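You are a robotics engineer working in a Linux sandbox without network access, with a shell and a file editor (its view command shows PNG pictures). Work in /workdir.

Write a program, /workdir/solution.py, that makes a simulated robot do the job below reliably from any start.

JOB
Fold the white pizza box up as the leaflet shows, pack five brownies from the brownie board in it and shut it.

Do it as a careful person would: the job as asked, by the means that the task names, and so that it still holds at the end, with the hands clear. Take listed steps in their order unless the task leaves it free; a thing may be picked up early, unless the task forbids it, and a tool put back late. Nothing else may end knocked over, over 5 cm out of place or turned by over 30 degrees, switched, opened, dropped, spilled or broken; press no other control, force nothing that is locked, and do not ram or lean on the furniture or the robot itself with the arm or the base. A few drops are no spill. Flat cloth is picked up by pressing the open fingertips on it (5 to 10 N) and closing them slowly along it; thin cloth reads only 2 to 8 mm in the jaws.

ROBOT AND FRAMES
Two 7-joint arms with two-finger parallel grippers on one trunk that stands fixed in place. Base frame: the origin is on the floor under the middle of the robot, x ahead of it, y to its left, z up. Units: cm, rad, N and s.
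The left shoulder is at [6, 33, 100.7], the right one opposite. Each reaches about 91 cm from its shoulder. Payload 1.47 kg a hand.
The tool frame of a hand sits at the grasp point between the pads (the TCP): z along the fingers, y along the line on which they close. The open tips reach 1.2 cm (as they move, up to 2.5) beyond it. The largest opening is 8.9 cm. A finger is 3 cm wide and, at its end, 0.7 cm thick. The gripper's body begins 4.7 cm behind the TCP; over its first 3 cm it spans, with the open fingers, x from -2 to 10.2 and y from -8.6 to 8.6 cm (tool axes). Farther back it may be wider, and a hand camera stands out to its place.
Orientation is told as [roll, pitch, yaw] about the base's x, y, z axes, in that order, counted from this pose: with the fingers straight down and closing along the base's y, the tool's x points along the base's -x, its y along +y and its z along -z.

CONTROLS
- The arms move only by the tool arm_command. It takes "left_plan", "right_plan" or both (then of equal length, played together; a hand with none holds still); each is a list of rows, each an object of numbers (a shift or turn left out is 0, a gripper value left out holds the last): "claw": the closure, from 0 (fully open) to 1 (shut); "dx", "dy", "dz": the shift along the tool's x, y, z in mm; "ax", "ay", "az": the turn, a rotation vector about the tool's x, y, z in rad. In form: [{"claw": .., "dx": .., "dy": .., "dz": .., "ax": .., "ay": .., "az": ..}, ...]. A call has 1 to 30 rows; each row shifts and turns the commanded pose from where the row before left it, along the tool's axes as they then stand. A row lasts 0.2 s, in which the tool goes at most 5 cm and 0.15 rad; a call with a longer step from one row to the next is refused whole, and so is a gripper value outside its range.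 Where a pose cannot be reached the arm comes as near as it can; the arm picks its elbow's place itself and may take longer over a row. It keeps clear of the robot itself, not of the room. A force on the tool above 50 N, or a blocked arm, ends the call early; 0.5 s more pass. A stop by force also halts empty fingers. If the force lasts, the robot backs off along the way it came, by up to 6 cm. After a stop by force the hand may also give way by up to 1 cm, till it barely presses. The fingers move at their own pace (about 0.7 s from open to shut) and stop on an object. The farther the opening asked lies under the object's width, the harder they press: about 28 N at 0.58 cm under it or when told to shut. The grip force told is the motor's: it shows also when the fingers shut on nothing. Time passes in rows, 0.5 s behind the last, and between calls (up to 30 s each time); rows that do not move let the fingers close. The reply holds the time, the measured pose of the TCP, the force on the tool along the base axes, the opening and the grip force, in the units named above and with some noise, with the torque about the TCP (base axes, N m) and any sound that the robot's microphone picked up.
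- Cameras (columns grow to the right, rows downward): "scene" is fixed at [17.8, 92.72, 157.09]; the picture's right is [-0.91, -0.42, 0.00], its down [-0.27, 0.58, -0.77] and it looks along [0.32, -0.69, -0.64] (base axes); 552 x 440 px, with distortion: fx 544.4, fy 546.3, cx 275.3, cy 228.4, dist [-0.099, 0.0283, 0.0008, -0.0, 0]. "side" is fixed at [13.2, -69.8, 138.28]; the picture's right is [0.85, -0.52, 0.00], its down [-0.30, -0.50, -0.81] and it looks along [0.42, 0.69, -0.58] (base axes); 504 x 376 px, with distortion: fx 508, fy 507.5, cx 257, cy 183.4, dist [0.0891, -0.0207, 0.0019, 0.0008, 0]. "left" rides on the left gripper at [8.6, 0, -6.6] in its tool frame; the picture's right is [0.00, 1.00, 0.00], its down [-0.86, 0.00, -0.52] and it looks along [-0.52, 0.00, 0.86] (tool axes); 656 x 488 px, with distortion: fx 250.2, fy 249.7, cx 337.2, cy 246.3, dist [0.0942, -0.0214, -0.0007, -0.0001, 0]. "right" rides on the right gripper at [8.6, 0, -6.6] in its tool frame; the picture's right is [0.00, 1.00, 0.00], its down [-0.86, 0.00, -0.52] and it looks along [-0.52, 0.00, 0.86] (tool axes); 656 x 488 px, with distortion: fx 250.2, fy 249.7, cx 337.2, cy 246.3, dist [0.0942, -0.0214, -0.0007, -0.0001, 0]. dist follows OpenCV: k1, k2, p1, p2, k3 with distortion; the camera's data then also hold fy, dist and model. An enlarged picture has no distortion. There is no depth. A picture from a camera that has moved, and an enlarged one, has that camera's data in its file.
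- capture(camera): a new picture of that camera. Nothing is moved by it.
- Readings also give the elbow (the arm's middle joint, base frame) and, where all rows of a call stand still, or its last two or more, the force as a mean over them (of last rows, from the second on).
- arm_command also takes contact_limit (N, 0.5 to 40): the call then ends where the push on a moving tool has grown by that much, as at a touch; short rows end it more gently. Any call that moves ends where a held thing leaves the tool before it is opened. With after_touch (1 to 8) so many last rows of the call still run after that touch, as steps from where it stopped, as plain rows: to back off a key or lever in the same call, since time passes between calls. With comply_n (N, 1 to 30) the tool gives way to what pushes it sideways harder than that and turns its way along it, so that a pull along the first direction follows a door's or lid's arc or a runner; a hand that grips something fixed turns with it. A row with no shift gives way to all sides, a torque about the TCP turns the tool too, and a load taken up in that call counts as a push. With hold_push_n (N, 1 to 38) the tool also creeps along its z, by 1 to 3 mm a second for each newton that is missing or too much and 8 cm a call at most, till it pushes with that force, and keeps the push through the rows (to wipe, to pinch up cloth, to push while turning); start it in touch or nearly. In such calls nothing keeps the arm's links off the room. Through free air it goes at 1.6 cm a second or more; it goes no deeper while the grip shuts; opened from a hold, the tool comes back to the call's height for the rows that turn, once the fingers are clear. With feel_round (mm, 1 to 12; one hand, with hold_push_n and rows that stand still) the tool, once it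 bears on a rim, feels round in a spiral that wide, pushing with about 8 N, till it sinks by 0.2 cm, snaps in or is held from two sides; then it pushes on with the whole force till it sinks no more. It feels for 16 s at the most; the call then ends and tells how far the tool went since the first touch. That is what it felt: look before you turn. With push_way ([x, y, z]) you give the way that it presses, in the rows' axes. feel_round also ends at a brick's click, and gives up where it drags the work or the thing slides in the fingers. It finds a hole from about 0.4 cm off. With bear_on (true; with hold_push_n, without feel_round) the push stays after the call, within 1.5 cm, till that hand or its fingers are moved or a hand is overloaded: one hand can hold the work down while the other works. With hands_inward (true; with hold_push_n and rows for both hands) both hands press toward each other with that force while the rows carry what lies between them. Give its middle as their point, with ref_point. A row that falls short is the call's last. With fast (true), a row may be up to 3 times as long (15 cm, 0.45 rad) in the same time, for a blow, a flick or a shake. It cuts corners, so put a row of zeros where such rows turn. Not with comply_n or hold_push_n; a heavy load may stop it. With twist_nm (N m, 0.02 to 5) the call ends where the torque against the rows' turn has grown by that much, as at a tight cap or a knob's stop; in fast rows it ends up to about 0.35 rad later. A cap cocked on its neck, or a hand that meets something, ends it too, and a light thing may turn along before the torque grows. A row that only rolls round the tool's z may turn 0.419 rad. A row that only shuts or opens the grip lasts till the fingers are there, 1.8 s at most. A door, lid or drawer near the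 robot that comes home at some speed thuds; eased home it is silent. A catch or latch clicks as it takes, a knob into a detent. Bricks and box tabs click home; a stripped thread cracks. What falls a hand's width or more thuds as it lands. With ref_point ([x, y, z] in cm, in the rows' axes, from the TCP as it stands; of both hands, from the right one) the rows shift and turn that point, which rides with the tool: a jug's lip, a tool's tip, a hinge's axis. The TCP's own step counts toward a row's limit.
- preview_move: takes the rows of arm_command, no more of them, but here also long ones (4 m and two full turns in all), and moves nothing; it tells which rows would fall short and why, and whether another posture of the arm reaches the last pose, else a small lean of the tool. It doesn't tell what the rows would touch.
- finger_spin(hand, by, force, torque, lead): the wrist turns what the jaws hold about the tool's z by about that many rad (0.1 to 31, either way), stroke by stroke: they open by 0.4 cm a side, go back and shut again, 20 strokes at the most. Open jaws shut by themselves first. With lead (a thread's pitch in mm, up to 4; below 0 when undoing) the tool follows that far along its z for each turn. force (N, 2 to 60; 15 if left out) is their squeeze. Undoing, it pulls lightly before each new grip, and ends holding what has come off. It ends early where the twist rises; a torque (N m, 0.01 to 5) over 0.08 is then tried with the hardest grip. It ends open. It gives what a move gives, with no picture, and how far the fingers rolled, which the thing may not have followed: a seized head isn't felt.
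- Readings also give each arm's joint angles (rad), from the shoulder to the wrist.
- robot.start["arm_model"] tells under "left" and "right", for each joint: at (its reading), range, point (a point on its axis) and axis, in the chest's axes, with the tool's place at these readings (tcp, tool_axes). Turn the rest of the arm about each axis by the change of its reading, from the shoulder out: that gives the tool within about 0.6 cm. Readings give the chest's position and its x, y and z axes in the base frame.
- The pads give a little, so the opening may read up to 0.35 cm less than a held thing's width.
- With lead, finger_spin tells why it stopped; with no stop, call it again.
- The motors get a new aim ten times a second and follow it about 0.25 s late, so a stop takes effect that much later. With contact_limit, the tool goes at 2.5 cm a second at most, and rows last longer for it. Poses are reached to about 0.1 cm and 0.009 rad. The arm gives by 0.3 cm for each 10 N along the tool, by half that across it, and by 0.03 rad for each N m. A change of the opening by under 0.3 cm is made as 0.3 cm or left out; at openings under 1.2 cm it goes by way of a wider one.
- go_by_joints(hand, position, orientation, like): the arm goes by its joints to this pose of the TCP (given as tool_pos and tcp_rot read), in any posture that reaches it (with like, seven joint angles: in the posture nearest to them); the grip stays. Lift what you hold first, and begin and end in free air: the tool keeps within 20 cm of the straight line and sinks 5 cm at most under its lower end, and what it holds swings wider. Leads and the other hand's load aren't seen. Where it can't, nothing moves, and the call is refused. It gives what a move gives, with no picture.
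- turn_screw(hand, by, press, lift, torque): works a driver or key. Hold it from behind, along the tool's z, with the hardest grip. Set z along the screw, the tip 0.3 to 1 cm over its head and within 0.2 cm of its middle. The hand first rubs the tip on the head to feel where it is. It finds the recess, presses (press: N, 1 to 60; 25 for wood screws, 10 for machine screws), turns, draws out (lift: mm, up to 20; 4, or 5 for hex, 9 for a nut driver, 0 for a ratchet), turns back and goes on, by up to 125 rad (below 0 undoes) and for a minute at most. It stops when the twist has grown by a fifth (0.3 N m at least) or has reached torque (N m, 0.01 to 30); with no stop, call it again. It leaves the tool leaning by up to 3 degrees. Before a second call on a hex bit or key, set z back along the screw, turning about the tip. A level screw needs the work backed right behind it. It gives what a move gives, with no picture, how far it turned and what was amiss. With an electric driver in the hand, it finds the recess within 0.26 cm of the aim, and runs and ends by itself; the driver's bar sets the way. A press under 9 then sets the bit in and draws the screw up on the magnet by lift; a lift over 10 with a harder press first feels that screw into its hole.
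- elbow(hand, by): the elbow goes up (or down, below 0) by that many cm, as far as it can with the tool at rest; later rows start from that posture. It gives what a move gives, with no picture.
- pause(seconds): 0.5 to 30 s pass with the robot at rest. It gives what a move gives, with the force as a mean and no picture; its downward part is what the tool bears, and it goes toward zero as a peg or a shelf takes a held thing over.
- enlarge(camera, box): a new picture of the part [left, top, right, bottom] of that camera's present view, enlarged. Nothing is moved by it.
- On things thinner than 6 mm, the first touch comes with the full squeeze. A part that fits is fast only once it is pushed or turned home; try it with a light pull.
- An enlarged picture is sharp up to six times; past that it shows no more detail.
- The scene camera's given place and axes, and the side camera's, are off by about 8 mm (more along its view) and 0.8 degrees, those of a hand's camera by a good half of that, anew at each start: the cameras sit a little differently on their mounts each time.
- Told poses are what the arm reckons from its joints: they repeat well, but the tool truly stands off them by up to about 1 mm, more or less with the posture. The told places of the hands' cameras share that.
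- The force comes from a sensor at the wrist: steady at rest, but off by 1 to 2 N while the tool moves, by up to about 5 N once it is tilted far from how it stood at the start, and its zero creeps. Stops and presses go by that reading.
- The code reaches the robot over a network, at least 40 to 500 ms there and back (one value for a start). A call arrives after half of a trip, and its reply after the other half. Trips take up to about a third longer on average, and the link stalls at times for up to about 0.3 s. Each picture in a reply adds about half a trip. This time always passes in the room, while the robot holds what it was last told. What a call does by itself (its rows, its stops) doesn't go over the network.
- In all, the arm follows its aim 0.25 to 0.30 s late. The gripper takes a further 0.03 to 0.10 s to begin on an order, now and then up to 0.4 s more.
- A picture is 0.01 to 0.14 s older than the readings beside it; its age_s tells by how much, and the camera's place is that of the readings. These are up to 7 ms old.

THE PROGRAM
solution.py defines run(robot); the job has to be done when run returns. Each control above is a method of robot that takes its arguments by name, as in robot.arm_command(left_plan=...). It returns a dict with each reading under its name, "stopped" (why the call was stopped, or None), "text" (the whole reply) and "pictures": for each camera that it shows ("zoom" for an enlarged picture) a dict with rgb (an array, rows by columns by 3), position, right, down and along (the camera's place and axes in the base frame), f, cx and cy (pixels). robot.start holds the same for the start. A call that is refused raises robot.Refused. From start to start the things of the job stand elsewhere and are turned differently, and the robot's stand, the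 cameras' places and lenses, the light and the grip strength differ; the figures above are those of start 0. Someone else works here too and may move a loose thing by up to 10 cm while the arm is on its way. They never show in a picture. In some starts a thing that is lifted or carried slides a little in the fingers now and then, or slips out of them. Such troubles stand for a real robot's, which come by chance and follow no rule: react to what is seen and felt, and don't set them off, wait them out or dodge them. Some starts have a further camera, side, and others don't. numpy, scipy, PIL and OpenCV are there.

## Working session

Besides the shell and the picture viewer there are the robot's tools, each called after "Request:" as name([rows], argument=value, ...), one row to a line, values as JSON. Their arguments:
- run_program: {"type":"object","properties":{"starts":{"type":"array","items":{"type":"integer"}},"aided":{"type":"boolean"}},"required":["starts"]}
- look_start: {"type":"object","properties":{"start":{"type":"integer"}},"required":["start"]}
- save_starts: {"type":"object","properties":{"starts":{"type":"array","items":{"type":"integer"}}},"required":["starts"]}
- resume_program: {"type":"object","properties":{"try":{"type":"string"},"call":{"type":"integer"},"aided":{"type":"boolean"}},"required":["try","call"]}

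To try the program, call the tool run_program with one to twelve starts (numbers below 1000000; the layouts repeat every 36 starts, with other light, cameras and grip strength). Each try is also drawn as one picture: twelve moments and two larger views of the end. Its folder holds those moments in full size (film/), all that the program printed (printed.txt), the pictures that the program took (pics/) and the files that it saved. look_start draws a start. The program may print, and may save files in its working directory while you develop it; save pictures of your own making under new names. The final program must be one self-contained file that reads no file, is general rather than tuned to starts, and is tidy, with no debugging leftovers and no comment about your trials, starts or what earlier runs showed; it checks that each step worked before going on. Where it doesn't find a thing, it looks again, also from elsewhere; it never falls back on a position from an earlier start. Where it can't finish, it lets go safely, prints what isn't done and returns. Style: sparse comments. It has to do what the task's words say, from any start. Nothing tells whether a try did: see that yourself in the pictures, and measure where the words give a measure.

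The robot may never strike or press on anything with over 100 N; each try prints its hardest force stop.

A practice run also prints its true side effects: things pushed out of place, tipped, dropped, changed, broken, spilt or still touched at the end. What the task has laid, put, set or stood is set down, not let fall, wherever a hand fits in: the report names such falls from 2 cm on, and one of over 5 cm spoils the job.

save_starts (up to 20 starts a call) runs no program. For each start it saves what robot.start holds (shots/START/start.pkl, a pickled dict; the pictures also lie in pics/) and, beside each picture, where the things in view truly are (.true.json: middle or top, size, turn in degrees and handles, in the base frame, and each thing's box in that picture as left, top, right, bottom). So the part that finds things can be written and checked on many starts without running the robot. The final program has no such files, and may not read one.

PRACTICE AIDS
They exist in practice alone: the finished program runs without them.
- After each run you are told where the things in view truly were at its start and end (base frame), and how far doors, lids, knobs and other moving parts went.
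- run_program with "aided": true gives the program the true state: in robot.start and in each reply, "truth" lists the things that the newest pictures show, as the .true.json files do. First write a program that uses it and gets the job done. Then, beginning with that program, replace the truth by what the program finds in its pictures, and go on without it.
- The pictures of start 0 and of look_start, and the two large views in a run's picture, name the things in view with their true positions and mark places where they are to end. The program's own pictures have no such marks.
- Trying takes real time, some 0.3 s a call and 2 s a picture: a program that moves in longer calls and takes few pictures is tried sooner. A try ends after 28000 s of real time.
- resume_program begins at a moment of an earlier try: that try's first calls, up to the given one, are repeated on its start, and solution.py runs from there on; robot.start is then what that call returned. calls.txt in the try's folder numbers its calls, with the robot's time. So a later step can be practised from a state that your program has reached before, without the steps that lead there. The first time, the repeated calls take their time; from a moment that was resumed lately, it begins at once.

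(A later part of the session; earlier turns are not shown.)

```bash
cd /workdir && cat src/job.py
```

```text
def arc(out, angle):
    """The ways along and off a panel that is folded up from lying toward out."""
    return out * cos(angle) + UP * sin(angle), UP * cos(angle) - out * sin(angle)


def on_lid(wall, lid, along, off=0.0):
    """A point of the lid in the box's frame, for given folds of the back wall and the lid."""
    way, normal = arc(EY, wall + lid)
    return vec(0, WALL_Y, CARD / 2) + WALL_HIGH * arc(EY, wall)[0] + along * way + off * normal


def distance(frame, points):
    """Half the side of the largest square round a frame's origin that holds none of some points."""
    return np.abs(frame.local(points)[:, :2]).max(1).min()


def half_across(brownie, frame):
    return BROWNIE[0] / 2 * (abs(cos(brownie.yaw - frame.yaw)) + abs(sin(brownie.yaw - frame.yaw)))


def between(start, end, count, reach=1.0):
    return [Frame(start.origin + (end.origin - start.origin) * t, start.yaw + (end.yaw - start.yaw) * t)
            for t in np.linspace(0, reach, count + 1)[1:]]


class Folder:
    """Folds a panel up with the narrow side of one hand's shut fingers."""
    FRICTION_TOP = 55
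    THRUST = 20

    def __init__(self, arms, frame, hand, name, along, yaw):
        self.arms, self.frame, self.hand, self.name, self.yaw = arms, frame, hand, name, yaw
        panel, self.out = PANELS[name], PANELS[name].out
        self.hinge = panel.crease + along * np.abs(np.cross(self.out, UP))
        self.length = ((panel.corners - self.hinge) @ self.out).max()
        self.outside = self.on_panel(0, 0.9)

    def on_panel(self, angle, past_edge=0.0):
        way, normal = arc(self.out, angle)
        return self.hinge + (self.length + past_edge) * way - CARD / 2 * normal

    def finger(self, place, push=(0, 0, 0), lean=0):
        axes = tool(self.yaw, self.out, lean)
        return self.frame.aim(place, axes, 0, push, narrow_side(axes, -self.out))

    def finger_place(self):
        return self.frame.local(self.arms.where(self.hand, self.finger(self.outside).point))

    def felt(self):
        return self.arms.force(self.hand) @ self.frame.axes

    def move(self, aims, **options):
        self.arms.move(**{self.hand: aims}, **options)

    def approach(self):
        self.move([self.finger(self.outside + z * UP) for z in (7.5, 0.7)], trim=True)

    def press_edge(self):
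        """Push on the flat panel's cut edge. Returns the finger's height and the push that gives the wanted thrust."""
        self.move(self.finger(self.outside - 0.35 * UP), step=0.5, rest=1)
        floor = self.finger_place()[2] - 0.05 if self.felt()[2] > 2 else -0.35
        out, edge, push = self.out, self.on_panel(0), self.THRUST
        # Slid along the table, the fingertip may jam.
        skim = [self.finger(edge + gap * out + (floor + 0.15) * UP) for gap in (0.8, 0.3)]
        self.move(skim + [self.finger(edge + (floor - 0.1) * UP, -3 * out)], step=0.8)
        for _ in range(5):
            self.move(self.finger(edge + floor * UP, -push * out), step=0.8)
            felt = self.felt()
            edge = edge + (self.finger_place() - edge) @ out * out
            if (self.on_panel(0) - edge) @ out > 1.5:
                raise Trouble(f'the edge of the {self.name} was not felt')
            missing = self.THRUST - felt @ out + 0.4 * max(felt[2], 0)
            if abs(missing) < 3 and felt[2] < 5:
                break
            push = np.clip(push + 0.6 * missing, self.THRUST - 4, self.THRUST + 4)
            floor += 0.04 * max(felt[2] - 2, 0)
        self.hinge = self.hinge + edge - self.on_panel(0)
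        return floor, push

    def lift_by_friction(self, top):
        """Only friction can start an edge off the table; once bent, it stays high enough to push."""
        floor, push = self.press_edge()
        for angle in (5, 12, 20, 31):
            way, normal = arc(self.out, angle)
            lift = min(angle / 2, 5.5) * normal
            self.move(self.finger(self.on_panel(angle) + floor * UP, lift - push * way), step=0.25)
            thrust = self.felt() @ way
            if thrust < 5:
                raise Trouble(f'the {self.name} slipped off the finger')
            push = np.clip(push + self.THRUST - thrust, self.THRUST - 6, self.THRUST + 12)
        if top > self.FRICTION_TOP:
            under = (self.on_panel(30) + 1.6 * self.out, self.on_panel(0, 1) + 0.25 * UP)
            self.move([self.finger(place) for place in under], step=0.6)
        else:
            self.move(self.finger(self.on_panel(top) + (floor - 0.2) * UP, -7 * self.out), step=0.6, rest=4)
            self.move([self.finger(self.outside + z * UP) for z in (3, 9)])

    def pushing(self, angle, overhanging):
        out, normal, place = self.out, arc(self.out, angle)[1], self.on_panel(angle)
        if angle >= 90:
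            return self.finger(self.on_panel(angle, -1.1), 3.5 * normal)
        if overhanging and angle < 48:
            lean = np.interp(angle, (14, 48), (25, 0))
            return self.finger(place - 1.6 * arc(out, 90 - lean)[0], 4 * normal - 2 * out, lean)
        place[2] = max(place[2] - 1.1, 0.25)
        return self.finger(place, -np.interp(angle, (12, 24, 48, 90), (7, 7, 5, 3.5)) * out)

    def push_over(self, top, dwell, overhanging):
        """Push a panel that is off the table, or juts past its edge, over to top degrees and hold it there."""
        if overhanging:
            self.move([self.finger(self.outside - 1.5 * UP, lean=25), self.pushing(0, True)])
        angles = [a for a in (14, 24, 36, 48, 60, 75, 90, 106, 122, 138, 152) if a < top - 5] + [top]
        self.move([self.pushing(a, overhanging) for a in angles])
        self.arms.wait(dwell)
        back = [self.on_panel(a, -1.1) for a in (135, 110, 85, 65) if a < top]
        self.move([self.finger(place) for place in back + [self.on_panel(0, 0.8) + z * UP for z in (3.5, 8)]])


class Job:
    FLAT_ROOM = np.vstack([block(np.arange(-14, 21), np.arange(-15, 16), [0]),
                           block(np.arange(-9, 10), np.arange(-24, -15), [0]),
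                           block(np.arange(-12, 13, 2), np.arange(16, 37, 2), [0])])
    LID_ROOM = np.vstack([block(np.arange(-14, 20), np.arange(-12, 32), [0]),
                          block(np.arange(-8, 9), np.arange(32, 43), [0])])

    def __init__(self, robot):
        self.robot, self.arms = robot, Arms(robot)
        self.mounts = {hand: np.zeros(6) for hand in HANDS}
        self.whites = {hand: np.ones(3) for hand in HANDS}
        self.box, self.table, self.views = None, None, []

    def at(self, *args, **options):
        return self.box.frame.aim(*args, **options)

    def bend(self, *names):
        return sum(self.box.angles[name] for name in names)

    # Looking

    def view(self, hand, reading=None):
        reading = reading or self.robot.capture(camera=hand)
        hands = {h: (*self.arms.pose(h), self.arms.width(h)) for h in HANDS}
        view = View(reading['pictures'][hand], hand, hands, self.mounts[hand])
        view.balance(self.whites[hand])
        return view

    def look(self, yaws, creases=()):
        """Stand the hands off and find the box again; creases: (name, lowest, highest) of uncertain folds."""
        for aside in (0, 4, -4):
            aims = {hand: self.at(vec(aside, y, 17) + 3 * axes[:, 0], axes, 0)
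                    for hand, y, axes in zip(HANDS, (17, -15), map(tool, yaws))}
            self.arms.move(**{hand: self.arms.nearer(hand, aim) for hand, aim in aims.items()})
            for hand in HANDS:
                self.arms.straighten(hand)
            self.views = [self.view(hand) for hand in HANDS]
            if self.box.follow(self.views, creases):
                return
        raise GiveUp('the box was lost from sight')

    def survey(self):
        """Find the blank, the table's edge and height, and how the hand cameras sit."""
        views = [self.view(hand, self.robot.start) for hand in HANDS]
        inward = -26 - self.arms.where('right')[1]
        if inward > 4:
            self.arms.move(right=self.arms.here('right', inward * EY)._replace(axes=tool(30)),
                           left=self.arms.here('left', 8 * EY)._replace(axes=tool(30)))
        for aside in (0, 8, -6, 0):
            above = Frame((48, 8 + aside, USUAL_TABLE))
            for yaw, height in ((90, 23), (180, 19)):
                self.arms.move(left=above.aim((0, 16, height), tool(yaw), 0),
                               right=above.aim((0, -16, height), tool(yaw), 0))
                views += [self.view(hand) for hand in HANDS]
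            self.box = Box(Frame((56, 3, USUAL_TABLE)))
            self.box.search(views[-4:], 22, 60)
            if self.calibrate(views, True):
                height = self.feel_height()
                before = Frame((*self.box.frame.origin[:2], height), self.box.frame.yaw)
                self.look((180, 180))
                if apart(self.box.frame, before) < 2:
                    self.box.frame = before
                    self.calibrate(views, False)
                    self.table = TableTop(views, self.box)
                    return
            views = []
        raise GiveUp('the flat box was not found')

    def calibrate(self, views, height):
        for mount in self.mounts.values():
            mount[:] = 0
        self.box.fit(views, height=height, mounts=list(self.mounts.values()))
        for hand in HANDS:
            whites = [white for view in views if view.name == hand and (white := self.box.white(view)) is not None]
            if whites:
                self.whites[hand] = np.median(whites, 0)
        for view in views:
            view.balance(self.whites[view.name])
        return all(seen > 0.5 * total - 8 for seen, total in (self.box.agreement([view]) for view in views))

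    def feel_height(self):
        axes = tool(180)
        hand, y = ('right', -4) if self.arms.stretch('right', self.at((0, -4, 9), axes)) < 0.96 else ('left', 4)
        self.arms.move(trim=True, **{hand: [self.at((0, y, 9), axes, 0), self.at((0, y, 2), axes)]})
        if not self.arms.move(step=0.3, touch=3, **{hand: self.at((0, y, -1.5), axes)}):
            raise GiveUp('the table was not felt')
        self.arms.move(rest=2, **{hand: self.arms.here(hand)._replace(push=-7 * UP)})
        height = self.arms.where(hand)[2] + 0.01 * self.arms.force(hand)[2] - CARD
        self.rise(hand)
        return height

    # Small moves

    def rise(self, *hands, height=10):
        self.arms.ease_off()
        ups = {hand: max(height - self.box.frame.local(self.arms.where(hand))[2], 0.5) for hand in hands}
        self.arms.move(**{hand: [self.arms.nearer(hand, self.arms.here(hand, z * UP), 0.99) for z in (0.5, up)]
                          for hand, up in ups.items()})

    def let_go(self):
        """Open what pinches and draw both hands straight up."""
        self.arms.ease_off()
        widths = {hand: self.arms.width(hand) for hand in HANDS}
        self.arms.move(rest=2, **{hand: self.arms.here(hand, width=width + 1.5 if 0.15 < width < 7 else width)
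                                  for hand, width in widths.items()})
        self.rise(*HANDS, height=14)

    def achieve(self, what, done, act, yaws, creases=(), tries=4):
        """Act and look till it is done."""
        for _ in range(tries):
            if done():
                return
            try:
                act()
            except Trouble as trouble:
                print(f'{what}: {trouble}')
                self.let_go()
            self.look(yaws, creases)
        if not done():
            raise GiveUp(f'could not {what}')

    def hold_down(self, hand, spot, axes, push):
        """Press shut fingertips on the card."""
        place = vec(*spot, CARD + 0.6 * (abs(axes[2, 0]) * PAD + abs(axes[2, 1]) * 0.55))
        self.arms.move(trim=True, **{hand: [self.at(place + 9 * UP, axes, 0), self.at(place + UP, axes)]})
        self.arms.bear_on(hand, self.at(place, axes, push=push))

    def pinch_front(self):
        """The right hand takes the finished front wall."""
        place, axes = FRONT_GRIP, tool(180)
        self.arms.move(right=[self.at(place + 7 * UP, axes, 3.5), self.at(place, axes)], trim=True)
        self.arms.move(right=self.at(place, axes, 0), rest=3)
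        if not 0.5 < self.arms.width('right') < 1.6:
            raise Trouble('the front wall is not in the fingers')

    def unpinch(self, hand):
        self.arms.move(rest=2, **{hand: self.arms.here(hand, width=3.5)})
        self.rise(hand)

    def side_grip(self, side, angle, width=None, up=0):
        axes = turn(side * EY, 90 - angle) @ tool(90, EY, 35)
        return self.at(vec(side * SIDE_X, 5.5, CARD / 2 + up) + 2.8 * arc(side * EX, angle)[0], axes, width)

    def pinch_side(self, side, angle):
        rest = self.box.angles[f'{SIDE_NAME[side]} side']
        self.arms.move(left=[self.side_grip(side, rest, 4, up=8), self.side_grip(side, rest)], trim=True)
        self.arms.move(left=self.side_grip(side, angle, 0), rest=3)
        if not 0.12 < self.arms.width('left') < 0.8:
            raise Trouble('the side is not in the fingers')

    # Placing the blank

    def crowding(self, places, needed, liked_y, farthest):
        """How badly places suit the box. The table's edge must not lie right under an edge to be lifted."""
        inset = self.table.inset(places)
        overlap = np.maximum(1.5 - self.table.room(places[:, None] + Frame((0, 0, 0), self.table.yaw).world(needed)), 0)
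        astray = np.maximum(7.5 - inset, 0) + np.maximum(np.minimum(inset - 10.5, 17 - inset), 0)
        reach = np.linalg.norm((places - self.arms.shoulder['right'])[:, :2], axis=1)
        strain = np.maximum(places[:, 0] - 55.8, 0) + np.maximum(reach - farthest, 0)
        return (0.1 * overlap.sum(1) + 4 * astray + 2 * strain + 0.2 * np.maximum(10 - inset, 0)
                + 0.03 * (places[:, 0] - 50) ** 2 + 0.01 * (places[:, 1] - liked_y) ** 2)

    def settle(self, needed, liked_y, farthest, shift):
        places = block(np.arange(36, 62, 0.5), np.arange(-6, 20), [self.box.frame.origin[2]])
        costs = self.crowding(places, needed, liked_y, farthest)
        goal = Frame(places[costs.argmin()], self.table.yaw)

        def placed():
            frame = self.box.frame
            cost = self.crowding(frame.origin[None], needed, liked_y, farthest)[0]
            return abs(frame.yaw - goal.yaw) < 4 and apart(frame, goal) < 4 and cost < costs.min() + 2

        self.achieve('move the box to a free place', placed, lambda: shift(goal), (180, 180))

    def hold_board(self):
        """Press the open right fingertips on the board, in gaps between the brownies and away from the blank."""
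        brownies = self.loose(len(SLOTS))
        if len(brownies) < len(SLOTS):
            raise Trouble('the brownies are not all in sight')
        middle, tip = np.mean([b.origin for b in brownies], 0), (0, 0, tip_reach(FULL_OPEN))
        outline = cv2.convexHull(np.float32([b.origin[:2] for b in brownies]))
        lean = self.least_lean(Frame(middle + 3 * EX))
< truncated lines 303-609 >
...    """The frame and the lean with which to take a brownie: crosswise if only that leaves the fingers room."""
        frames = [Frame(brownie.origin, (brownie.yaw + 45) % 90 - 45 + quarter) for quarter in (0, 90, -90)]
        grasps = [(frame, self.least_lean(frame)) for frame in frames]
        roomy = [(frame, lean) for frame, lean in grasps if lean < 45 and self.finger_room(frame, lean, others) > 0.2]
        # From over the box, the camera would not see past its wall.
        return min(roomy, key=lambda grasp: self.in_box(Frame(grasp[0].world(8.6 * EX)), 2), default=grasps[0])

    def look_closely(self, brownie):
        """The loose brownies that the right camera shows from close above one, the nearest first."""
        near = find_brownies([self.view('right')], vec(*brownie.origin[:2], self.box.frame.origin[2]), 14, (BOARD, 0))
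        return sorted(filter(self.on_table, near), key=lambda b: apart(b, brownie))

    def nudge(self, frame, lean, goal):
        """Slide a brownie with a light touch on its top."""
        self.arms.move(right=[self.over(frame, lean, 9, 0), self.over(frame, lean, 4.7)], trim=True)
        self.arms.move(right=self.over(frame, lean, 1.4), step=0.15, touch=2.5)
        press = self.arms.here('right')._replace(push=-3.5 * UP)
        if frame.local(press.place)[2] > 3 + PAD * sin(lean):
            self.rise('right')
            self.topple(lambda brownie: apart(brownie, frame) < 2.8)
            return
        self.arms.move(right=[press, press._replace(place=press.place + goal.origin - frame.origin)], step=0.4)
        self.rise('right')

    def topple(self, suspect):
        """Look for a brownie that has landed on its edge by the front wall and lay it down. True if there was one."""
        box = self.box.frame
        views = [self.look_down(*box.world((0, y, 0))[:2]) for y in (-1, -17)]
        brownie = next(filter(suspect, find_brownies(views, box.world((0, -9, CARD / 2)), 12, size=ON_EDGE)), None)
        if brownie is None:
            return False
        x, y, z = box.local(brownie.origin)
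        yaw = (brownie.yaw + 90) % 180 - 90
        if y > FRONT_GRIP[1]:
            frame = Frame(box.world((np.clip(x, -5.1, 5.1), max(y, -6.6), z)), yaw - 90)
        else:
            frame = Frame(box.world((x, min(y, -11.6), z)), yaw + 90)
        self.arms.move(right=[self.over(frame, 0, height, 5.4) for height in (10, 6)], trim=True)
        if not self.arms.move(right=self.over(frame, 0, 2.7), step=0.3, touch=3):
            self.arms.move(right=self.over(frame, 0, 2.7, 3.55), rest=4)
            self.arms.move(right=self.over(Frame(frame.world(-1.8 * EX), frame.yaw), 36, 1.9), step=1)
            self.arms.move(right=self.arms.here('right', width=5.2), rest=4)
        self.rise('right', height=12)
        return True

    def make_room(self, frame, lean, others):
        """Slide a brownie to where the fingers get round it; returns that place."""
        for shift in sorted(block(np.arange(-4.5, 1.1, 0.5), np.arange(-3, 3.1, 0.5), [0]), key=np.linalg.norm):
            goal = Frame(frame.world(shift), frame.yaw)
            clear = all(apart(goal, b) > min(apart(frame, b), 5.5) for b in others)
            if clear and self.finger_room(goal, lean, others) > 0.6:
                self.nudge(frame, lean, goal)
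                return goal
        raise Trouble('the brownie is hemmed in')

    def tidy(self, packed):
        """Slide a brownie that lies askew in the box, in the way of the lid or of the next ones, to its place."""
        box = self.box.frame
        slots = [Frame(box.world((*slot, CARD)), box.yaw) for slot in SLOTS]
        gaps = np.reshape([apart(brownie, slot) for brownie in packed for slot in slots], (-1, len(slots)))
        for i, k in zip(*linear_sum_assignment(gaps)):
            if gaps[i, k] > 0.6 and gaps[i, k] + half_across(packed[i], box) > 3.3:
                self.nudge(Frame(packed[i].origin, box.yaw), 0, slots[k])
                return True
        return False

    def holds_brownie(self):
        """The squeeze is hardly above the reading's noise, so a low reading is taken again."""
        readings = [self.arms.grip('right')]
        while readings[0] < 1 and len(readings) < 4:
            self.arms.wait(0.5)
            readings.append(self.arms.grip('right'))
        return np.mean(readings) > 0.55

    def close_round(self, frame, lean):
        """Lower the fingers and grip gently; returns the grasp's frame, or None if they land on more than the board."""
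        if self.arms.move(right=[self.over(frame, lean, z) for z in (2.3, 0.35)], step=0.4, touch=4):
            height = self.arms.where('right', (0, 0, tip_reach(6)))[2] - PAD * sin(lean)
            if height > self.box.frame.origin[2] + BOARD + 0.15:
                return None
            frame = Frame((*frame.origin[:2], height - 0.15), frame.yaw)
        self.arms.move(right=self.over(frame, lean, 0.35, 3.55), rest=4)
        return frame

    def take(self, brownie, others):
        """Come down with two close looks and grip. Returns the frame and the lean of the grasp."""
        for _ in range(5):
            frame, lean = self.grasp(brownie, others)
            self.arms.move(right=self.over(frame, lean, 11, 6))
            for height, slack in ((6, 2), (2.7, 0.7)):
                self.arms.move(right=self.over(frame, lean, height), trim=True)
                near = self.look_closely(brownie)
                if not near:
                    return None
                brownie, others = near[0], near[1:] + [b for b in others if all(apart(b, seen) > 3 for seen in near)]
                if apart(brownie, frame) > slack:
                    break
                frame = Frame(brownie.origin, frame.yaw + (brownie.yaw - frame.yaw + 45) % 90 - 45)
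                if self.finger_room(frame, lean, others) < 0:
                    if self.finger_room(*self.grasp(brownie, others), others) < 0.2:
                        brownie = self.make_room(frame, lean, others)
                    break
            else:
                if grasp := self.close_round(frame, lean):
                    return grasp, lean
                others += [Frame(frame.world(side * 5 * EY), frame.yaw) for side in (-1, 1)]
            self.rise('right')
        raise Trouble('the fingers do not get round the brownie')

    def carry(self, source, lean, target):
        clear = WALL_HIGH + 1.4
        x = self.box.frame.local(target.origin)[0]
        outside, inside = (Frame(self.box.frame.world((x, y, CARD)), target.yaw) for y in (-12.5, -4))
        for frame, height in ((source, 1.5), (source, clear + target.origin[2] - source.origin[2]), (outside, clear),
                              (inside, clear), (target, 2.8)):
            self.arms.move(right=self.over(frame, lean, height), step=3)
            if not self.holds_brownie():
                raise Trouble('the brownie is not in the fingers')
        self.arms.move(right=self.over(target, lean, 0.4), step=0.5, touch=4)
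        if target.local(self.arms.where('right'))[2] > 1.5 + PAD * sin(lean):
            back = ((target, clear), (source, clear), (source, 0.4))
            self.arms.move(right=[self.over(frame, lean, height) for frame, height in back], step=3)
            raise Trouble('something is in the way of the brownie')
        self.arms.move(right=self.arms.here('right', width=4.9), rest=2)
        self.arms.move(right=self.over(target, lean, 9))

    def pack(self):
        """The farthest brownie goes first and to the far side, where the hand has room to lean."""
        carried, empty = 0, []
        for _ in range(14):
            packed = self.packed(carried)
            if self.tidy(packed):
                packed = self.packed(carried)
            missing = max(len(SLOTS) - len(packed), 0)
            loose = self.loose(missing, empty) if missing else []
            if max(len(packed), carried) + len(loose) < len(SLOTS):
                if self.topple(lambda brownie: all(apart(brownie, lying) > 2.8 for lying in packed + loose)):
                    continue
            if not loose:
                if max(len(packed), carried) >= len(SLOTS):
                    return
                if not empty:
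                    break
                empty.clear()
                continue
            (*others, brownie), slot = sorted(loose, key=lambda b: b.origin[0]), self.free_slot(packed)
            try:
                if grasp := self.take(brownie, others):
                    self.carry(*grasp, slot)
                    carried += 1
                else:
                    empty.append(brownie)
                    self.rise('right')
            except Trouble as trouble:
                print(f'pack a brownie: {trouble}')
                self.let_go()
        raise GiveUp('could not pack five brownies')

    # Shutting

    def at_front(self, y, z, lean, press=0):
        """The open right fingers, their narrow sides toward the front wall."""
        axes = tool(90, -EY, lean)
        return self.at((0, y, z), axes, 6, -press * UP, narrow_side(axes, EY, 6))

    def at_back(self, place, lean=19, push=(0, 0, 0)):
        """The shut left fingers, their narrow side toward the lid."""
        axes = tool(270, EY, lean)
        return self.at(place, axes, 0, push, narrow_side(axes, -EY))

    def at_lid(self, lid, along, press=0, wall=90):
        return self.at_back(on_lid(wall, lid, along, -CARD / 2), push=-press * UP)

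    def bring_lid_over(self):
        """With the right hand as a backstop, the left one bends the lid over and holds it close to its crease."""
        def under_edge(angle, lean):
            return self.at_back(on_lid(angle, 0, FLAP_Y - LID_Y, -CARD / 2) - 3 * vec(0, sin(lean), cos(lean)), lean)

        move, wall, lid = self.arms.move, self.box.angles['back wall'], self.box.angles['lid']
        backstop = [self.at_front(*args) for args in ((-13, 12, 10), (-11.5, 8, 30), (-10.6, 3, 30), (-9.85, 3, 30))]
        if wall + lid < 70:
            _, y, z = on_lid(wall, lid, FLAP_Y - LID_Y)
            low = max(z - 3.5, 0.5)
            way = ((38, 18, 10), (39, low + 7, 35), (37, low + 2, 35), (y + 0.5, low, 35))
            move(right=backstop, left=[self.at_back((0, y, z), lean) for y, z, lean in way])
            rising = ((12, 35), (25, 35), (35, 30), (45, 25), (55, 20), (65, 19), (70, 19))
            move(left=[under_edge(angle, lean) for angle, lean in rising if angle > wall + lid], step=3)
            move(left=[self.at_lid(*args) for args in ((0, 15, 0, 75), (0, 14, 0, 89), (15, 14), (25, 14))], step=3)
            move(left=[self.at_lid(angle, 14) for angle in (35, 45, 55, 65, 71)], step=2)
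            move(left=[self.at_lid(71, *args) for args in ((10,), (6,), (4,), (2.6, 4), (2, 15))], step=1.5)
            first = 2.3
        else:
            # The wings of a lid that is bent already clear the ears only if the wall comes upright first.
            behind = on_lid(wall, lid, 1.2, -2.5)
            move(right=backstop, left=[self.at_back((0, 19, 19)), self.at_back(behind)])
            upright = [self.at_lid(lid, 1.2, wall=angle) for angle in np.linspace(wall, 90, 6)]
            move(left=upright + [self.at_lid(max(lid, 55), 1.4, 3), self.at_lid(max(lid, 63), 1.8, 8)], step=0.6)
            first = 1.6
        # The last strokes go forward, or the box would stand tipped back with its front raised.
        for ahead in (0, 0.2, 0.4, 0.6):
            place = on_lid(90, 71, first, -CARD / 2) - ahead * EY
            move(left=self.at_back(place, push=(0, -2, -15)), step=0.4, rest=1)
            if self.arms.force('left') @ self.box.frame.axes[:, 1] > 2.5:
                break
        self.box.angles.update({'back wall': 50, 'lid': 42})
        if self.arms.force('left')[2] < 6:
            raise Trouble('the lid is not under the fingers')

    def tuck_flap(self):
        """The right hand pushes the flap in over the front wall and guides it while the left one closes the lid."""
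        move = self.arms.move
        move(right=[self.at_front(-12.8, 4, 25), self.at_front(-12.6, 7.4, 10)], step=2)
        inward = ((-11, 7.5), (-10.2, 7), (-9.3, 6.7), (-8.4, 6.5))
        move(right=[self.at_front(y, z, 10) for y, z in inward], step=0.5)
        if self.arms.force('right') @ self.box.frame.axes[:, 1] < -9:
            raise Trouble('the flap does not go in')
        move(right=self.at_front(-8.4, 5.65, 10, 8), step=0.5, rest=2)
        move(left=[self.at_lid(71, 3.3, 3), self.at_lid(71, 12)], step=2)
        for angle in (74, 77, 80, 83):
            move(left=self.at_lid(angle, 12))
            if np.linalg.norm(self.arms.force('left')) > 32:
                raise Trouble('the lid is caught')
        move(right=[self.at_front(*args) for args in ((-8.6, 6.2, 10), (-12, 9, 15), (-15, 13, 10))])

    def shut_lid(self):
        self.bring_lid_over()
        self.tuck_flap()
        self.arms.move(left=[self.at_lid(88, 12), self.at_lid(90, 12, 8)], step=0.5)
        self.arms.wait(4)
        self.box.angles.update({'back wall': 90, 'lid': 90, 'flap': 88, 'near wing': 90, 'far wing': 90})
        self.rise('left', height=12)

    def shut(self):
        self.achieve('shut the lid', lambda: self.bend('back wall', 'lid') > 175, self.shut_lid, (180, 180),
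                     [('lid', 0, 93, 'back wall'), ('back wall', 0, 93), ('lid', 0, 96)], tries=3)

    def steps(self):
        return [('find the flat box', self.survey),
                ('lay it out', lambda: self.settle(self.FLAT_ROOM, 10, 68, self.slide_blank)),
                ('near side up', lambda: self.fold_side(-1)),
                ('far side up', lambda: self.fold_side(1)),
                ('near front ear in', lambda: self.fold_front_ear(-1)),
                ('far front ear in', lambda: self.fold_front_ear(1)),
                ('edge of the front up', self.bend_inner_wall),
                ('front wall up and locked', self.lock_front),
                ('make room for the lid', lambda: self.settle(self.LID_ROOM, 1, 62, self.slide_box)),
                ('back ears in', self.fold_back_ears),
                ('flap up', self.fold_flap),
                ('near wing up', lambda: self.fold_wing(-1)),
                ('far wing up', lambda: self.fold_wing(1)),
                ('back wall up', self.raise_back),
                ('pack five brownies', self.pack),
                ('shut the lid', self.shut)]


def run(robot):
    job = Job(robot)
    steps = job.steps()
    for index, (_, step) in enumerate(steps):
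        try:
            step()
        except (GiveUp, Trouble, robot.Refused) as reason:
            print(f'Stopped: {reason}. Not done:', ', '.join(name for name, _ in steps[index:]))
            try:
                job.let_go()
            except (Trouble, robot.Refused):
                print('The hands could not be drawn clear.')
            return
    print('The box is folded, holds five brownies and is shut.')
```

```bash
cd /workdir && sed -n 300,612p src/job.py
```

```text
        middle, tip = np.mean([b.origin for b in brownies], 0), (0, 0, tip_reach(FULL_OPEN))
        outline = cv2.convexHull(np.float32([b.origin[:2] for b in brownies]))
        lean = self.least_lean(Frame(middle + 3 * EX))
        pads = block((-PAD, 0, PAD), (-4.8, 4.8), [0])
        shafts = np.vstack([pads, pads - 2 * sin(lean) * EX])

        def room(frame, things):
            return min((distance(b, frame.world(shafts)) - 2 for b in things), default=9)

        def merit(frame):
            inside = min(cv2.pointPolygonTest(outline, tuple(p[:2]), True) for p in frame.world(pads))
            return min(inside + 2, room(frame, brownies), 1.2) + 0.1 * apart(frame, self.box.frame)

        places = middle + block(*[np.arange(-4, 4.1, 0.5)] * 2, [0])
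        frames = sorted((Frame(place, yaw) for place in places for yaw in range(-90, 90, 10)), key=merit, reverse=True)
        frame = next((f for f in frames if self.arms.stretch('right', self.over(f, lean, 6)) < 0.975), frames[0])
        axes = tool(180, -EX, lean)
        self.arms.move(right=[frame.aim(z * UP, axes, FULL_OPEN, point=tip) for z in (9, 3.2)], trim=True)
        if room(frame, brownies + find_brownies([self.view('right')], frame.origin, 10)) < 0.3:
            raise Trouble('there is no room for the fingers on the board')
        touched = self.arms.move(right=frame.aim(-UP, axes, point=tip), step=0.3, touch=3)
        if not touched or frame.local(self.arms.where('right', tip))[2] > 1 + PAD * sin(lean):
            raise Trouble('the board was not felt')
        self.arms.bear_on('right', self.arms.here('right')._replace(push=-8 * UP))

    def slide_blank(self, goal):
        """Drag the blank with a fingertip of each hand; if the board lies on it, one hand keeps that in place."""
        axes, start = tool(180), self.box.frame
        ahead = start.world(block(np.arange(-12, 12, 0.5), (-22.2, -21.7), [0]))
        if covered(self.views, ahead[self.table.inset(ahead) > 1.5]) > 0.08:
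            self.hold_board()
            options, press = {'left': block((0, -3, -6), [8], [CARD])}, 25
        else:
            options, press = {'left': block((-2, -5, -8), np.arange(31, 15, -2), [CARD]),
                              'right': block((-2, -5, -8), np.arange(-9, -1), [CARD])}, 15
        spots = {h: min(row, key=lambda s: max(self.arms.stretch(h, self.at(s + 8 * UP, axes)), 0.96))
                 for h, row in options.items()}
        self.arms.move(trim=True, **{h: [self.at(s + z * UP, axes, 0) for z in (8, 0.8)] for h, s in spots.items()})
        self.arms.move(step=0.5, **{h: self.at(s, axes, push=-press * UP) for h, s in spots.items()})
        count = int(max(np.linalg.norm(goal.world(s) - start.world(s)) for s in spots.values()) / 2) + 1
        path = between(start, goal, count, 1.17)
        self.arms.move(step=2.5, **{h: [f.aim(s, axes, push=-press * UP) for f in path] for h, s in spots.items()})
        self.box.frame = goal
        self.rise(*HANDS)

    def slide_box(self, goal):
        self.pinch_front()
        self.arms.move(right=[f.aim(FRONT_GRIP + 0.05 * UP, tool(180)) for f in between(self.box.frame, goal, 5)])
        self.box.frame = goal
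        self.unpinch('right')

    # Folding

    def fold_up(self, hand, name, along, yaw, top, dwell, spot, holding):
        """Fold a panel up to top degrees while the other hand holds a spot down."""
        folder, out = Folder(self.arms, self.box.frame, hand, name, along, yaw), PANELS[name].out
        overhanging = self.table.inset(self.box.frame.world(folder.on_panel(0))) < -1.6
        flat = self.box.angles[name] < 8 and not overhanging
        self.hold_down(HANDS[hand == 'left'], spot, holding, 9 * out - 33 * UP if flat else 2 * out - 22 * UP)
        folder.approach()
        if flat:
            folder.lift_by_friction(top)
        if not flat or top > folder.FRICTION_TOP:
            folder.push_over(top, dwell, overhanging)
        self.box.angles[name] = 0.6 * (top - 8)

    def fold_side(self, side):
        name = f'{SIDE_NAME[side]} side'

        def act():
            holding = tool(180, -EY, 35)
            self.arms.move(left=self.at((side * 13, 8, 13), tool(0)), right=self.at((-5 * side, -7, 11), holding))
            self.fold_up('left', name, 1.5 if side > 0 else 0, 0, 145, 4, (-5 * side, -1), holding)
            self.box.angles[name] = 79
            self.rise('right')

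        self.achieve(f'fold the {name} up', lambda: self.box.angles[name] > 71, act, (20, 180), [(name, 0, 93)])

    def fold_ear(self, hand, side, end, yaw, upright, top):
        """Sweep shut fingers round an ear's crease."""
        axes, (way, inward) = tool(yaw), arc(side * EX, upright)
        hinge = vec(side * SIDE_X, end * EAR_Y, CARD / 2) + 3.6 * way

        def behind(angle, gap=0, up=0):
            along, off = end * EY * cos(angle) + inward * sin(angle), inward * cos(angle) - end * EY * sin(angle)
            gap += CARD / 2 + PAD * abs(off @ axes[:, 0]) + 1.1 * abs(off @ axes[:, 1])
            return self.at((*(hinge + 3.6 * along - gap * off)[:2], 3 + up), axes, 0)

        self.arms.move(trim=True, **{hand: [behind(0, 1, 7), behind(0, 1)]})
        self.arms.move(step=2, **{hand: [behind(a) for a in np.linspace(0, top, 11)]})
        self.arms.wait(4)
        self.arms.move(**{hand: [behind(top - 25), behind(top - 50), behind(80), behind(80, up=7)]})

    def fold_front_ear(self, side):
        name = f'{SIDE_NAME[side]} front ear'

        def act():
            self.pinch_side(side, 85)
            self.fold_ear('right', side, -1, 90, 85, 152 if self.box.angles[name] < 45 else 160)
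            self.box.angles[name] = 88
            self.unpinch('left')

        self.achieve(f'fold the {name} in', lambda: self.box.angles[name] > 76, act, (20, 90), [(name, 0, 114)])

    def bend_inner_wall(self):
        """Raise the front's free edge a little, so that open fingers can get at it."""
        def act():
            self.arms.move(left=self.at((0, -6, 12), tool(0, EY, 30)), right=self.at((0, -23, 12), tool(90)))
            self.fold_up('right', 'inner wall', 0, 90, 47, 0.5, (0, -12.6), tool(0, EY, 30))
            self.box.angles.update({'wall top': 1, 'inner wall': 12})
            self.rise('left')

        self.achieve('raise the edge of the front', lambda: self.bend('wall top', 'inner wall') > 6, act,
                     (20, 90), [('inner wall', 0, 45)])

    def straddle(self, y, z, outside, lead=0):
        """Open right hand: one fingertip at y, z to push the front, the other outside the near side to right it."""
        tilt = np.degrees(np.arcsin(np.clip((z - 3.4) / FULL_OPEN, 0, 1)))
        axes = turn(UP, -np.degrees(np.arcsin(lead / FULL_OPEN / cos(tilt)))) @ tool(90, -EX, tilt)
        pin, reach = axes @ (0, -4.6, 1.2), max((axes @ (x, FULL_OPEN / 2, 1.2))[0] for x in (-1.4, 1.4))
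        return self.at((-outside - reach, y - pin[1], z - pin[2]), axes, FULL_OPEN, point=(0, 0, 0))

    def roll_front(self):
        """Front wall up and inner wall over, with both sides held upright so that it passes between them."""
        self.pinch_side(1, 80)
        self.arms.move(right=[self.straddle(-23, 9, 11.3)._replace(axes=self.box.frame.axes @ tool(90)),
                              self.straddle(-22.8, 1.2, 11.3)], trim=True)
        self.arms.move(right=self.straddle(-22.8, 0.3, 11.3), step=0.5)
        rising = ((-21.55, 0.3, 0), (-21.15, 0.9, 0), (-20.5, 2.6, 0), (-19.3, 4.6, 0.5), (-17.5, 6.5, 1.5),
                  (-15.35, 7.9, 2.2), (-13.05, 8.5, 2.8), (-10.65, 8.6, 3))
        self.arms.move(right=[self.straddle(y, z, 11.3, lead) for y, z, lead in rising], step=1.5)
        self.arms.move(right=self.straddle(-10.7, 7.6, 9.3, 3), left=self.side_grip(1, 89), step=1)
        # Pushed close above the wall's top, the lower of the two creases there gives first.
        for y, z, lead, push in ((-9.95, 7.3, 3, (0, 8, -3)), (-9.3, 6.75, 3, (0, 8, -5)), (-8.8, 6.0, 2.5, (0, 5, -7)),
                                 (-6.2, 5.9, 1, (0, 2, -3)), (-5.7, 4.8, 0, (0, 0, -7)), (-5.9, 4.1, 0, (0, 0, -7))):
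            aim = self.straddle(y, z, 9.3, lead)
            self.arms.move(right=aim._replace(push=self.box.frame.axes @ push), step=0.8)
            if np.linalg.norm(self.arms.force('right')) > 25:
                raise Trouble('the inner wall is caught')

        def swung(angle, x=-3.5):
            axes = tool(90 + angle)
            nearest = min((axes @ (side, -y, 1.2))[1] for side in (-PAD, PAD) for y in (4.45, 5.1))
            return self.at((x - (axes @ (0, -4.7, 1.2))[0], -7.3 - nearest, 5.0), axes, point=(0, 0, 0))

        def closing(width, x, y, z, asked=None, push=0):
            return self.at((x, y, z), tool(180), width if asked is None else asked, -push * EY,
                           (0, -width / 2, tip_reach(width)))

        self.arms.move(right=[swung(a) for a in range(0, 91, 15)] + [swung(90, -0.8)], step=2)
        for args in ((5, -0.6, -7.2, 3.4), (3.2, 0.3, -7.1, 2.3), (3, 1, -7, 0.6)):
            self.arms.move(right=closing(*args), rest=2)
        for push in (0, 4, 8, 12, 12, 16, 16):
            width = max(self.arms.width('right') - 0.8, 0.95)
            self.arms.move(right=closing(width, 1.2, -9.8 + width, 0.65, 0, push), rest=5)
            if self.arms.width('right') < 1.15:
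                break
        else:
            raise Trouble('the inner wall does not come up to the front wall')
        self.arms.move(right=closing(0.95, 1.2, -8.85, 0.65, 0))
        self.unpinch('left')

    def press_tabs(self):
        """The left hand presses on the wall's top, beside the right one that pinches it, till the tabs click."""
        axes, x = tool(270, vec(-0.5, 1, 0), 35), -6.8
        self.arms.move(left=[self.at((-4, 6, 13), tool(200), 0), self.at((x, -3, 10), axes)])
        self.arms.move(left=self.at((x, -9.4, 7.2), axes), step=1, trim=True)
        for force in (8, 16, 23, 29, 34, 38, 41, 44):
            self.arms.move(left=self.at((x, -9.4, 5.65), axes, push=-force * UP), step=0.6, rest=1)
            if self.arms.clicked:
                break
        self.arms.move(left=[self.at((x, -9.2, 6.5), axes), self.at((x, -3, 11), axes)])
        self.unpinch('right')

    def lock_front(self):
        def act():
            if self.box.angles['front wall'] > 75:
                self.pinch_front()
            else:
                self.roll_front()
            self.box.angles.update({name: 90 for name in CREASES if re.search('side|front', name)})
            self.box.angles.update({'wall top': 80, 'inner wall': 100})
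            self.press_tabs()

        self.arms.clicked = False
        self.achieve('lock the front wall', lambda: self.arms.clicked and self.box.angles['front wall'] > 84, act,
                     (180, 180), [('front wall', 0, 96)], tries=3)

    def fold_back_ears(self):
        names = {side: f'{word} back ear' for side, word in SIDE_NAME.items()}

        def act():
            self.pinch_front()
            for side, name in names.items():
                if self.box.angles[name] < 84:
                    self.fold_ear('left', side, 1, 270, 90, 158 if self.box.angles[name] < 45 else 166)
                    self.box.angles[name] = 92
            self.unpinch('right')

        self.achieve('fold the back ears in', lambda: all(self.box.angles[name] >= 84 for name in names.values()), act,
                     (180, 180), [(name, 0, 120) for name in names.values()])

    def fold_on_lid(self, name, along, yaw, top, dwell):
        axes, out = tool(180, -EY, 32), PANELS[name].out
        self.arms.move(left=self.at((13 * out[0], 30, 14), tool(yaw)), right=self.at((-3 * out[0], 14, 12), axes))
        self.fold_up('left', name, along, yaw, top, dwell, (-3 * out[0], 22), axes)
        self.rise('right')
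        self.arms.move(left=self.at((8 * out[0], 30, 15), tool(yaw)), right=self.at((0, 0, 15), tool(180)))

    def fold_flap(self):
        """The flap is creased only lightly: its spring against the front wall keeps the lid shut."""
        self.achieve('fold the flap up', lambda: self.box.angles['flap'] > 36,
                     lambda: self.fold_on_lid('flap', 0, 270, 92, 0.5), (180, 180), [('flap', 0, 75)])

    def fold_wing(self, side):
        name = f'{SIDE_NAME[side]} wing'
        self.achieve(f'fold the {name} up', lambda: self.box.angles[name] > 87,
                     lambda: self.fold_on_lid(name, 25.5, 0, 162, 5), (20, 180), [(name, 0, 111)])

    def raise_back(self):
        flap = self.box.angles['flap'] + 5

        def by_flap(angle, width=None, off=0):
            place = on_lid(angle, 0, FLAP_Y - LID_Y) + (2.2 + off) * arc(EY, angle + flap)[0]
            return self.at(place, turn(EX, angle + flap - 90) @ tool(180), width)

        def act():
            self.pinch_front()
            rest = self.box.angles['back wall']
            self.arms.move(left=[self.at((0, 34, 16), tool(180)), by_flap(rest, 3, 7), by_flap(rest)])
            self.arms.move(left=by_flap(rest, 0), rest=3)
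            self.arms.move(left=[by_flap(a) for a in np.linspace(rest, 65, 8)[1:]], step=3.5)
            self.arms.wait(2)
            self.arms.move(left=[by_flap(a) for a in (52, 39, 26)], step=3.5)
            self.arms.move(left=by_flap(26, 3.5), rest=3)
            self.arms.move(left=by_flap(24, off=6))
            self.box.angles.update({'back wall': 18, 'lid': -1})
            self.unpinch('right')

        self.achieve('raise the back wall', lambda: self.box.angles['back wall'] > 9, act, (180, 180),
                     [('back wall', 0, 45)])

    # Packing

    def look_down(self, x, y):
        """The right camera's view of a place; the wrist stays well out and tilts to it."""
        lean, below = np.clip(1.5 * (x - 60), -16, 24), Frame((56, y, self.box.frame.origin[2]))
        self.arms.move(right=below.aim((27 * sin(lean), 0, 20), tool(180, -EX, lean), 0))
        self.arms.straighten('right')
        return self.view('right')

    def in_box(self, brownie, margin=0):
        return np.abs(self.box.frame.local(brownie.origin)[:2]).max() < SIDE_X - 1.5 + margin

    def on_table(self, brownie):
        return self.table.inset(brownie.origin) > 1.5 and not self.in_box(brownie, 2)

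    def packed(self, expected):
        """The brownies that lie in the box."""
        views = []
        for spot in ((3, -2, 0), (-3, 4, 0), (8, -7, 0)):
            views.append(self.look_down(*self.box.frame.world(spot)[:2]))
            if len(views) == 1 and not self.box.follow(views):
                self.look((180, 180))
                continue
            found = [b for b in find_brownies(views, self.box.frame.origin + CARD * UP, 11) if self.in_box(b)]
            if len(found) >= expected:
                break
        return found

    def loose(self, wanted, empty=()):
        """The brownies that lie outside the box; empty: places where a close look showed none."""
        origin, views = self.box.frame.origin, []
        edge = origin[0] - self.table.inset(origin)
        for ahead, y in ((30, -28), (14, -28), (20, -12), (40, -22), (20, -37), (8, -20), (20, 2)):
            views.append(self.look_down(edge + ahead, y))
            found = [b for b in find_brownies(views, vec(edge + 25, -22, origin[2] + BOARD), 38)
                     if self.on_table(b) and all(apart(b, place) > 2 for place in empty)]
            if len(found) >= wanted:
                break
        return found

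    def free_slot(self, packed):
        """A place in the box with room for a brownie and the fingers."""
        for slot in [*SLOTS, *block((6.2, -6.2, 4, -4, 2, -2, 0), (5, -4, 0.5), [0])[:, :2]]:
            place = Frame(self.box.frame.world((*slot, CARD)), self.box.frame.yaw)
            if all((np.abs(place.local(b.origin)[:2]) - half_across(b, place) > (2.2, 3.4)).any() for b in packed):
                return place
        raise GiveUp('there is no room for another brownie')

    @staticmethod
    def over(frame, lean, height, width=None):
        """Fingers square to a frame and leant about their closing line, their lowest corners at a height."""
        return frame.aim((0.3 * sin(lean), 0, height + PAD * sin(lean)), tool(180, -EX, lean), width)

    def least_lean(self, frame):
        leans = (lean for lean in range(0, 50, 4) if self.arms.stretch('right', self.over(frame, lean, 6)) < 0.965)
        return next(leans, 50)

    def finger_room(self, frame, lean, others):
        """How far fingers that are open round a brownie stay from the other ones and from the box."""
        def fingers(*ys):
            return frame.world(block((-PAD - 1.5 * sin(lean), 0, PAD), ys, [0]))

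        knuckle = 5.9 - self.box.frame.local(frame.origin)[2]
        return min(distance(self.box.frame, fingers(-knuckle, knuckle)) - 10, 9,
                   *[distance(b, fingers(-4.2, -3, 3, 4.2)) - 2 for b in others])

    def grasp(self, brownie, others):
        """The frame and the lean with which to take a brownie: crosswise if only that leaves the fingers room."""
        frames = [Frame(brownie.origin, (brownie.yaw + 45) % 90 - 45 + quarter) for quarter in (0, 90, -90)]
        grasps = [(frame, self.least_lean(frame)) for frame in frames]
        roomy = [(frame, lean) for frame, lean in grasps if lean < 45 and self.finger_room(frame, lean, others) > 0.2]
```

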